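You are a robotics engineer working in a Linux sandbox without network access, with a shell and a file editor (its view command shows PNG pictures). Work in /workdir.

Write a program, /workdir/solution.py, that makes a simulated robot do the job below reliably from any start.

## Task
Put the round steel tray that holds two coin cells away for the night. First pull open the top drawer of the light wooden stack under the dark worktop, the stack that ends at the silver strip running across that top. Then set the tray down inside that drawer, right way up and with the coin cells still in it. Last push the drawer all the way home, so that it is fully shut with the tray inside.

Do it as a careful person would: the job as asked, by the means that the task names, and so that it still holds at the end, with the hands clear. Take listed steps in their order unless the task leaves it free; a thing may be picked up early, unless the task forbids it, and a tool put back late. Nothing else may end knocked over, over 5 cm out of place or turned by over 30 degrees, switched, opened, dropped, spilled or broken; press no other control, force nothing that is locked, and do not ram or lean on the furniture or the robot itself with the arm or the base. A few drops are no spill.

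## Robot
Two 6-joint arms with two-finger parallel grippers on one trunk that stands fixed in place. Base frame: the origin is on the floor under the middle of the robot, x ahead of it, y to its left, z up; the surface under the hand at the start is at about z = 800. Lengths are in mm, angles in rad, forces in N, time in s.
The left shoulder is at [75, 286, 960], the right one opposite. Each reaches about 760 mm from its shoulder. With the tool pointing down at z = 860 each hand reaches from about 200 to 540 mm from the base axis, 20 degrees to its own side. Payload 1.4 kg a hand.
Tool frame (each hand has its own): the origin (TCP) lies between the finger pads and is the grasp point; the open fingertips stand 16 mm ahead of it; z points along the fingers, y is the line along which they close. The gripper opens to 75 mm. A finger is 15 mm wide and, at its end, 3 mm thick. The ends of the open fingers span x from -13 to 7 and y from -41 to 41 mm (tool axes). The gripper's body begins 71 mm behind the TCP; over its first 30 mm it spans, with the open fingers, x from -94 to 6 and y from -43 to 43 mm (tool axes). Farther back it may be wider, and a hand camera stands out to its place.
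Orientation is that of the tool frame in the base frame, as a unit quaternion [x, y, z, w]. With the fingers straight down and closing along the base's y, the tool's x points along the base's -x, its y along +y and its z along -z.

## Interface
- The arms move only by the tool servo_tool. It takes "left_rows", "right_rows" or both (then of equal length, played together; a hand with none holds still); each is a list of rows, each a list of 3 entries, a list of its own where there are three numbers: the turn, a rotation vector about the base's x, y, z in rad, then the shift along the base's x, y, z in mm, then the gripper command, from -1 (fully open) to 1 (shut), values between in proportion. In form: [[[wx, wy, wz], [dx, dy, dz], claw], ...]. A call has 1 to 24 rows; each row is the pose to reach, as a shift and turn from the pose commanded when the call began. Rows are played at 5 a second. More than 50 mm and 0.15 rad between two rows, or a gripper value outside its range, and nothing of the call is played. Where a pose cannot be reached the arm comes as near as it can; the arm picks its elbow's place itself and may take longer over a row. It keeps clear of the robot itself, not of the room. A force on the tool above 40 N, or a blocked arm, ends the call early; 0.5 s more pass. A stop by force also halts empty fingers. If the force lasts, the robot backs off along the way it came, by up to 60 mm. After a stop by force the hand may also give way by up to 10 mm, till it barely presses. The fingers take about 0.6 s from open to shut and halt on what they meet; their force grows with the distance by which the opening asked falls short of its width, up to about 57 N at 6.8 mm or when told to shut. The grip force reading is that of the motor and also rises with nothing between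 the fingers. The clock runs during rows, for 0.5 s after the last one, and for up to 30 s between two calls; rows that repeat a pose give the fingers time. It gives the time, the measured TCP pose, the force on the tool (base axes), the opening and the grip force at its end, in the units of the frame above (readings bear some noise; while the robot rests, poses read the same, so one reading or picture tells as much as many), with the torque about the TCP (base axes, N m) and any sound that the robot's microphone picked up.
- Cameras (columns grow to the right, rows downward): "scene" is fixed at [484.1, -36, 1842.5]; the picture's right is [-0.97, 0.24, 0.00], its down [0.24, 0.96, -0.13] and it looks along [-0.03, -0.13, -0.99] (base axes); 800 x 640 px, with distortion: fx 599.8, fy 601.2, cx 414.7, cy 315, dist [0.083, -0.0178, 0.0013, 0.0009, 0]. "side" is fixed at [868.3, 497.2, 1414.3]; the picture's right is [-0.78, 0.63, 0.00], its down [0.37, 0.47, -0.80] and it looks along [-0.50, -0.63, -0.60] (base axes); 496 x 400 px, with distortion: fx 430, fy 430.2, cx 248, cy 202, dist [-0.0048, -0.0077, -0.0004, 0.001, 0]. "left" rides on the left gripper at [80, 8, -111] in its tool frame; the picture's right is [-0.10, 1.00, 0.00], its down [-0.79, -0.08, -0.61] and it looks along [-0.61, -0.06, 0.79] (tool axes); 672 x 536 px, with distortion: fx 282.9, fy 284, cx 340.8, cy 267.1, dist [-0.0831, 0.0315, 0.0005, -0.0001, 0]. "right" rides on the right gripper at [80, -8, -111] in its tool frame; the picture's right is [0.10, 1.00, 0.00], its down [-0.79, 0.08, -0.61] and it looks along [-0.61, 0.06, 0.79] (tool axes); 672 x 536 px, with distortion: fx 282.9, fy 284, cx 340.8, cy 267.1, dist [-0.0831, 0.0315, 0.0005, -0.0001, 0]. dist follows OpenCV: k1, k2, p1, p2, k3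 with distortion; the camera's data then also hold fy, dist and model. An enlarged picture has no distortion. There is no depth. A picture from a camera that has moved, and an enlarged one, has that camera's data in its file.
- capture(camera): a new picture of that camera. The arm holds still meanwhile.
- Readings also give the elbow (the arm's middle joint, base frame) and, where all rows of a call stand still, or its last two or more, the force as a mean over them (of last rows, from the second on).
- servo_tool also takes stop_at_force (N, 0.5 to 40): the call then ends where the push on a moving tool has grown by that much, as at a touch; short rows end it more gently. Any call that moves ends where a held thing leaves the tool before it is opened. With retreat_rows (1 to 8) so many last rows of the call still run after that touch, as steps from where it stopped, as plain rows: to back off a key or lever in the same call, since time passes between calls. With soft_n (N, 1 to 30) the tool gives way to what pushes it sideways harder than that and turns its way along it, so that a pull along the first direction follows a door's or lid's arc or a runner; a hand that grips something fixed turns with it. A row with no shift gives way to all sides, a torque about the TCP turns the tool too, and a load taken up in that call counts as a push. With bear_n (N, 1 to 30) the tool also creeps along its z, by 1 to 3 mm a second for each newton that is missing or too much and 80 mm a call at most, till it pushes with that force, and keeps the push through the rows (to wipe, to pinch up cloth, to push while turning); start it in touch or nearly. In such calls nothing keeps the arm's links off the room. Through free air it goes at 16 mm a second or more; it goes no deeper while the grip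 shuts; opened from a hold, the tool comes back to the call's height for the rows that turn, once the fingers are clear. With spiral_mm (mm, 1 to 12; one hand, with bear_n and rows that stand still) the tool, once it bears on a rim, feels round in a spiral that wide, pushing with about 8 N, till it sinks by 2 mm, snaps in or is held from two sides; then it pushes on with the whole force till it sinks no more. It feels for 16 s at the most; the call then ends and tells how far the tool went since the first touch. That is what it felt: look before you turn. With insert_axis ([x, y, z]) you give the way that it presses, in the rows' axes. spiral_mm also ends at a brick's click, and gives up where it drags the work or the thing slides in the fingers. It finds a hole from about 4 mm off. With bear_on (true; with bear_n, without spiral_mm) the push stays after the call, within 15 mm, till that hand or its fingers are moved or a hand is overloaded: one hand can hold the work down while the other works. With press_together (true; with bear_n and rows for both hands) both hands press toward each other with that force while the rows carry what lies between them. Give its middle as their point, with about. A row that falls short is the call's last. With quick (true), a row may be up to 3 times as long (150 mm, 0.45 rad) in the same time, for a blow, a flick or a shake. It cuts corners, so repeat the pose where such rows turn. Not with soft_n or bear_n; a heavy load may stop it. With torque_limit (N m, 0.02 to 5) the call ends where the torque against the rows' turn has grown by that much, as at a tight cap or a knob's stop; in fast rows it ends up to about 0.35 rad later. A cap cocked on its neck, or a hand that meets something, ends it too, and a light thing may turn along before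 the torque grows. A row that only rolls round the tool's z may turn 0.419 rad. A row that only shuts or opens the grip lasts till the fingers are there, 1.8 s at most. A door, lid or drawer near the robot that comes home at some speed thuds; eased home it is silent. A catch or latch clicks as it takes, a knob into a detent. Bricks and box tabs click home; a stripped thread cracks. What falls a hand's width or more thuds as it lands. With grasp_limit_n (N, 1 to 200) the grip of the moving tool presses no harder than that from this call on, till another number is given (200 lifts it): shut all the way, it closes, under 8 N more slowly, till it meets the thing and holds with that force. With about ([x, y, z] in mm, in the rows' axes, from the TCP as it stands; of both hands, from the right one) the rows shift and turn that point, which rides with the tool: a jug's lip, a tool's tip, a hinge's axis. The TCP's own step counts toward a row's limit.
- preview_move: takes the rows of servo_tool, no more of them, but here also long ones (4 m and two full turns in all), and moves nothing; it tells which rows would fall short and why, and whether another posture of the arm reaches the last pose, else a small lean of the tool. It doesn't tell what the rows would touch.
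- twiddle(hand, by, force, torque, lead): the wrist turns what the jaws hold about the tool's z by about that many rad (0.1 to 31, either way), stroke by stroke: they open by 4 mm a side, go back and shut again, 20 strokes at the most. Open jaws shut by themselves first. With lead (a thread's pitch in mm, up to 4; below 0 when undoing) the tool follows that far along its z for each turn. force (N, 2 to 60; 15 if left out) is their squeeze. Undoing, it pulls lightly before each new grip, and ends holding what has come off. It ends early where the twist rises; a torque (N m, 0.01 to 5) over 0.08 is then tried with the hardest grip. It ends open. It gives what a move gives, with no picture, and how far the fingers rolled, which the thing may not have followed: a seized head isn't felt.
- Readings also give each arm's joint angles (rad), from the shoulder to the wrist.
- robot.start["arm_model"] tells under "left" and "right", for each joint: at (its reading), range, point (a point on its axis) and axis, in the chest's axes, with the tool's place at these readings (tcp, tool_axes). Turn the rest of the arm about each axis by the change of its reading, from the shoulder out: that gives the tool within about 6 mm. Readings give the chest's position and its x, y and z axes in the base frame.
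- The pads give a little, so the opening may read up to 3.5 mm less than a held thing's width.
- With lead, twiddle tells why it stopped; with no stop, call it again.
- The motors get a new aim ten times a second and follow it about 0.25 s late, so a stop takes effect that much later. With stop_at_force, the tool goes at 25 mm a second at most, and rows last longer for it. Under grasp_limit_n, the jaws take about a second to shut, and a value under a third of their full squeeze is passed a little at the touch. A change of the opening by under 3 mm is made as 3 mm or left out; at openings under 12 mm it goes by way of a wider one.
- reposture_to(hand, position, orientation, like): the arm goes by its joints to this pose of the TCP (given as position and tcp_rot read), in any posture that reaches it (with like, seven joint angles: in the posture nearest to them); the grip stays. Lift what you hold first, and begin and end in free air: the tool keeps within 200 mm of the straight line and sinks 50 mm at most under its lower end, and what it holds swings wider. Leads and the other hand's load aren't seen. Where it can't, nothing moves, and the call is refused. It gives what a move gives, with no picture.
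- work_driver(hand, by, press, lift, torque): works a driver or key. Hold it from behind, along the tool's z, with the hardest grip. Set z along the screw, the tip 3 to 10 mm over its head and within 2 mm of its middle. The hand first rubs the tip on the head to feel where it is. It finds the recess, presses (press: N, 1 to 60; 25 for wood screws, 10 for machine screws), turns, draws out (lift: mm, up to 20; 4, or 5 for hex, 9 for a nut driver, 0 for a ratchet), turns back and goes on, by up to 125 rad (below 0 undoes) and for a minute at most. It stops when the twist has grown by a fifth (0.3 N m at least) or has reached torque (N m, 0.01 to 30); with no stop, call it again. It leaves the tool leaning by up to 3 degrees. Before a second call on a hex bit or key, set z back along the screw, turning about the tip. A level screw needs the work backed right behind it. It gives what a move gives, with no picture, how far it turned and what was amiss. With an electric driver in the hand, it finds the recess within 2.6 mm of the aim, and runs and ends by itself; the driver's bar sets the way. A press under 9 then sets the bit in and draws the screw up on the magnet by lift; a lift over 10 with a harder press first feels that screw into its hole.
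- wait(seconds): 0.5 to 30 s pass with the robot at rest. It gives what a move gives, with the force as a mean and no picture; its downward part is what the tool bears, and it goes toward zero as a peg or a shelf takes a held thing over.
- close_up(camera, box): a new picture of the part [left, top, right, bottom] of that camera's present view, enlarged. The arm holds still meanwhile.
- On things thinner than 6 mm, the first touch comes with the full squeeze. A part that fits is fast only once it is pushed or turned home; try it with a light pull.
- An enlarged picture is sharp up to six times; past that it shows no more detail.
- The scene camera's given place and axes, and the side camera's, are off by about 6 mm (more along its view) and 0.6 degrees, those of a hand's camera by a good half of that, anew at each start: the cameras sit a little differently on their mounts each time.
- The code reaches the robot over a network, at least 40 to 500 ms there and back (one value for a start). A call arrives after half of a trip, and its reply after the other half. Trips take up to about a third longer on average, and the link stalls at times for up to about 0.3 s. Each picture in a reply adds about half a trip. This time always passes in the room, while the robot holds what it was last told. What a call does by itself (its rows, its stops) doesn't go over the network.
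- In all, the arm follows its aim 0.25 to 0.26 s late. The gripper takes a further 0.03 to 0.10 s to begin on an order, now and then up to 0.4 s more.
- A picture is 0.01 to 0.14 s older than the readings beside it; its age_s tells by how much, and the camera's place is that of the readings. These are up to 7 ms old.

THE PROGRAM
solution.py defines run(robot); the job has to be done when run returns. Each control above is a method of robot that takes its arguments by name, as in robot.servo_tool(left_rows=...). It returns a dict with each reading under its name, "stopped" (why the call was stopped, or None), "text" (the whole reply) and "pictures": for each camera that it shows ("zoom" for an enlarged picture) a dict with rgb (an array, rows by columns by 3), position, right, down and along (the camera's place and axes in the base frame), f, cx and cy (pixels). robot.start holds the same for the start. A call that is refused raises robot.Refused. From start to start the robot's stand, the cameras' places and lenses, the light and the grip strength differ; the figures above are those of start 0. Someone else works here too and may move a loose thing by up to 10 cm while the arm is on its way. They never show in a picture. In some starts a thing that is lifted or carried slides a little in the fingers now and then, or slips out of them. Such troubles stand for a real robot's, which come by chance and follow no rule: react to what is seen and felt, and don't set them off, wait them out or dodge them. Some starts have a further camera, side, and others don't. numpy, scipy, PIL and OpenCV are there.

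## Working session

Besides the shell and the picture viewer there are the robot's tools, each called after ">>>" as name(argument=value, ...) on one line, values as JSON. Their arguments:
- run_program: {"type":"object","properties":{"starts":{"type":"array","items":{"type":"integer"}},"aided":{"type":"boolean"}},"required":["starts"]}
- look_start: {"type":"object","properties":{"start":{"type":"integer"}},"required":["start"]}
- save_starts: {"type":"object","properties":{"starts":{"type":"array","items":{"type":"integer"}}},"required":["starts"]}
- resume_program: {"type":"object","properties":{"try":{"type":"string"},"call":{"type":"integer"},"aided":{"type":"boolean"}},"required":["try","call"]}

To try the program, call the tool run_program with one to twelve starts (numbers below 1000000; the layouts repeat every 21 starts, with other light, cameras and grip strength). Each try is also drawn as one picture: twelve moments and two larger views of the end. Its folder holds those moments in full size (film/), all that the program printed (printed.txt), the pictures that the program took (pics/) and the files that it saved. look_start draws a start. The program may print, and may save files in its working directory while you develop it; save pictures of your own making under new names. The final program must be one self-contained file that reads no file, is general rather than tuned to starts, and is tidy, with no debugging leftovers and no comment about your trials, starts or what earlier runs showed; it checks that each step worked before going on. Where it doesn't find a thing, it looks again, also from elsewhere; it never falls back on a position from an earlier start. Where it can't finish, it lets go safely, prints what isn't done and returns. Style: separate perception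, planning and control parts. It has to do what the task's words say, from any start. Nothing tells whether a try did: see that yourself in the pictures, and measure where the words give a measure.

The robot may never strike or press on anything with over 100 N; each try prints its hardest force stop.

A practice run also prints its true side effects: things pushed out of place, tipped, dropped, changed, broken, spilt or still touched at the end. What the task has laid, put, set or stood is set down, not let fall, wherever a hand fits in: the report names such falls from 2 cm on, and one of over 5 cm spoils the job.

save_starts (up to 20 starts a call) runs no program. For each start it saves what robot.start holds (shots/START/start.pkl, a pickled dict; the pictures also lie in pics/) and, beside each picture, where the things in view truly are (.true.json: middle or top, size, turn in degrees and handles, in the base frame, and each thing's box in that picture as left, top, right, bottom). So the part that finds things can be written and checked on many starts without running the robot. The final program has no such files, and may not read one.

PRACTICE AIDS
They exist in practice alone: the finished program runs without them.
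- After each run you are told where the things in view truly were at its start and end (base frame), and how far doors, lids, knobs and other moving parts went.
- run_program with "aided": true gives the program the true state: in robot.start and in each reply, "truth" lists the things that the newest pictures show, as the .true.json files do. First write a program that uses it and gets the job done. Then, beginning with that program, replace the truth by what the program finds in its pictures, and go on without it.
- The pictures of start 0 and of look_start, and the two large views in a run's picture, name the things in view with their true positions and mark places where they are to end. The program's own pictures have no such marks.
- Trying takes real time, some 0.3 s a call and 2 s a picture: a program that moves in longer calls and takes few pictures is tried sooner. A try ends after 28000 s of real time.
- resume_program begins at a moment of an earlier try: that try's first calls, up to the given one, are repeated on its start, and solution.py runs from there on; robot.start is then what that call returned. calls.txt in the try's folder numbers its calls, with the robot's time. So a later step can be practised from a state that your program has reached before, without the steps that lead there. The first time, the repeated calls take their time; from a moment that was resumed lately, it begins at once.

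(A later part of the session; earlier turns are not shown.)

View /tmp/m.png

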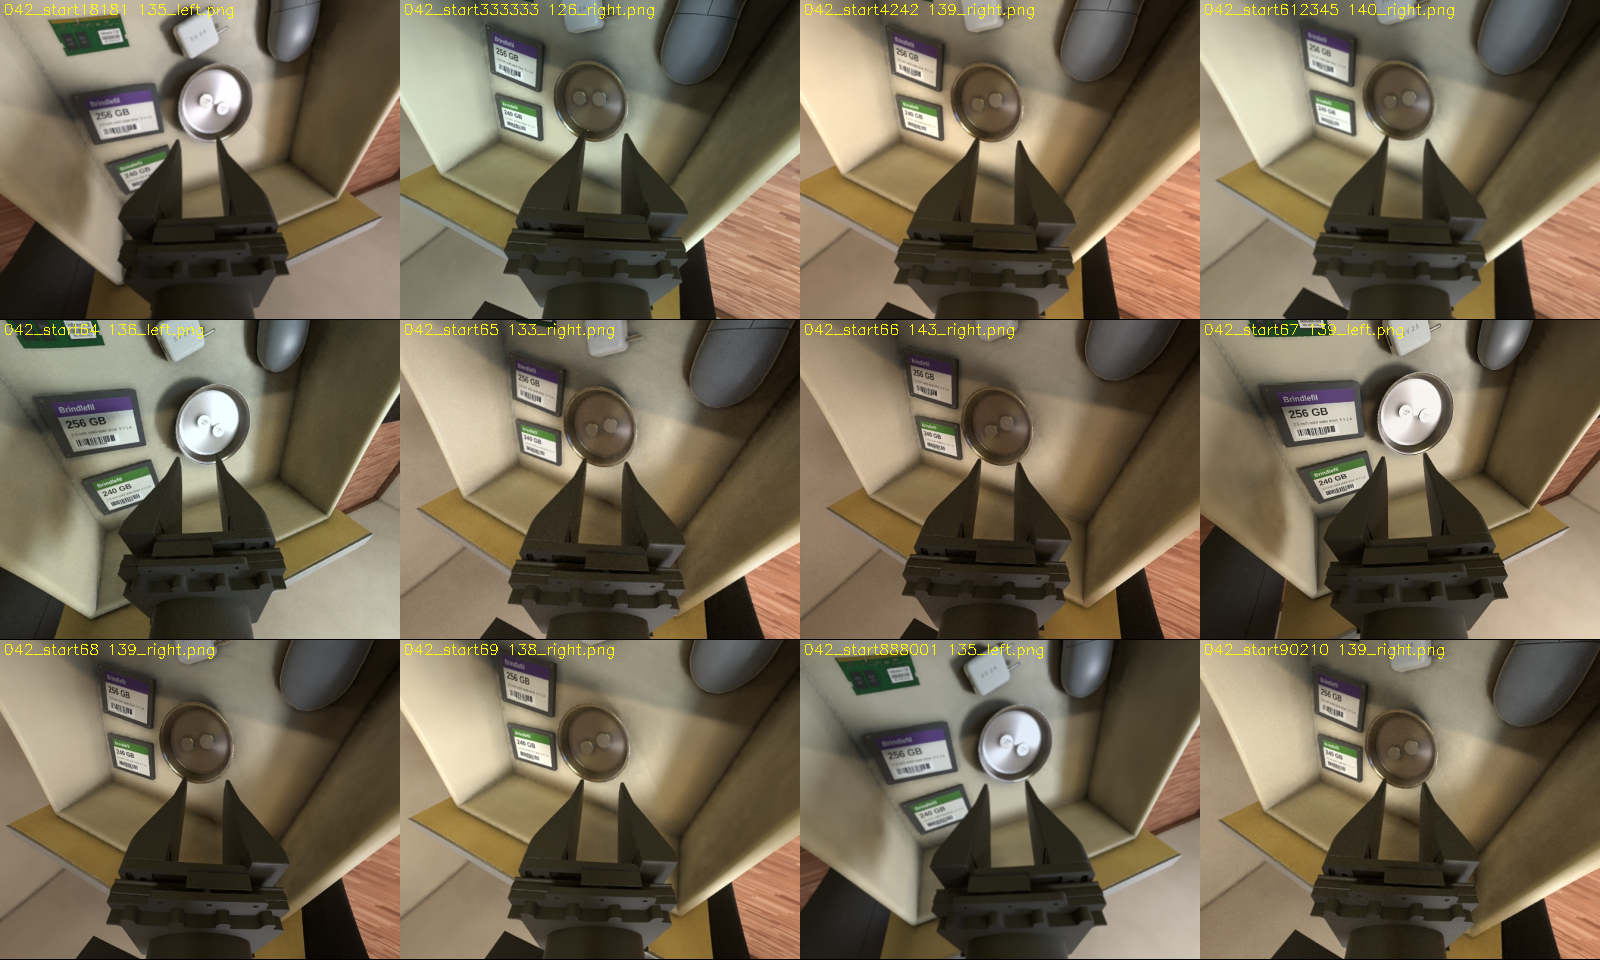

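View /tmp/m2.png

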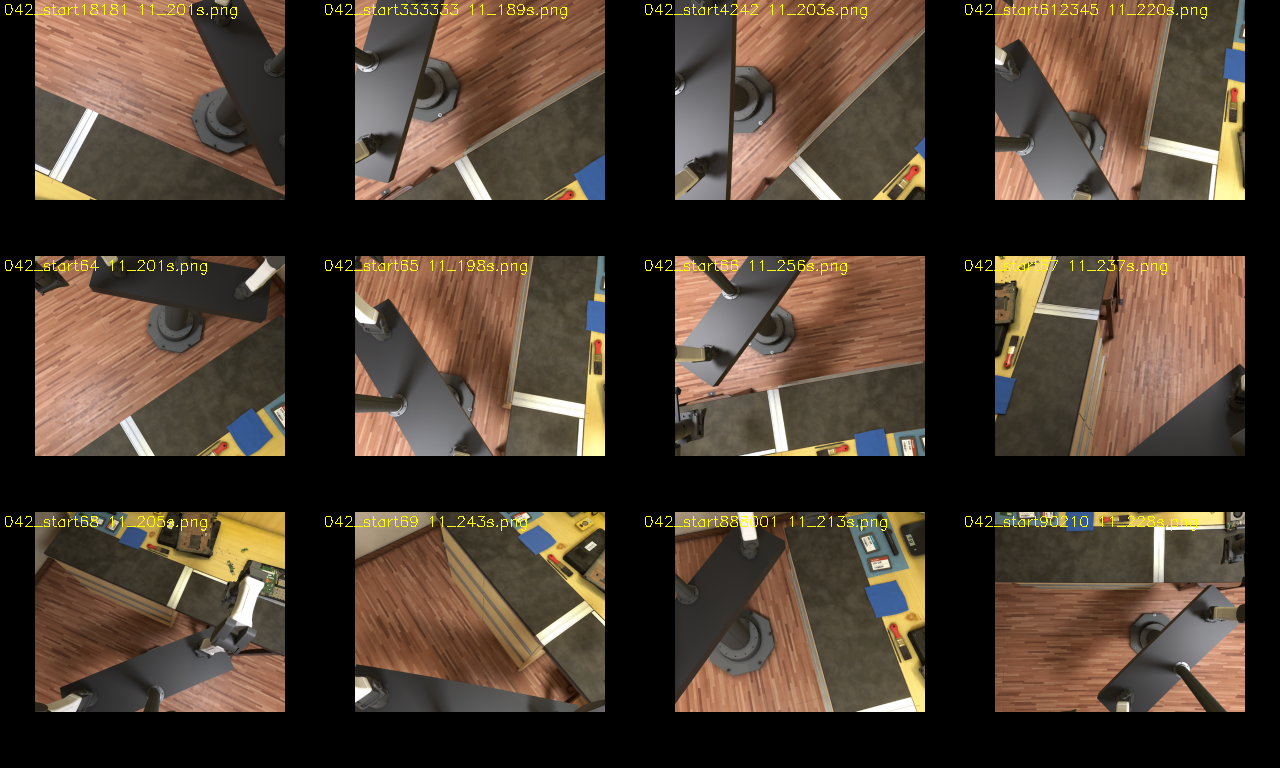

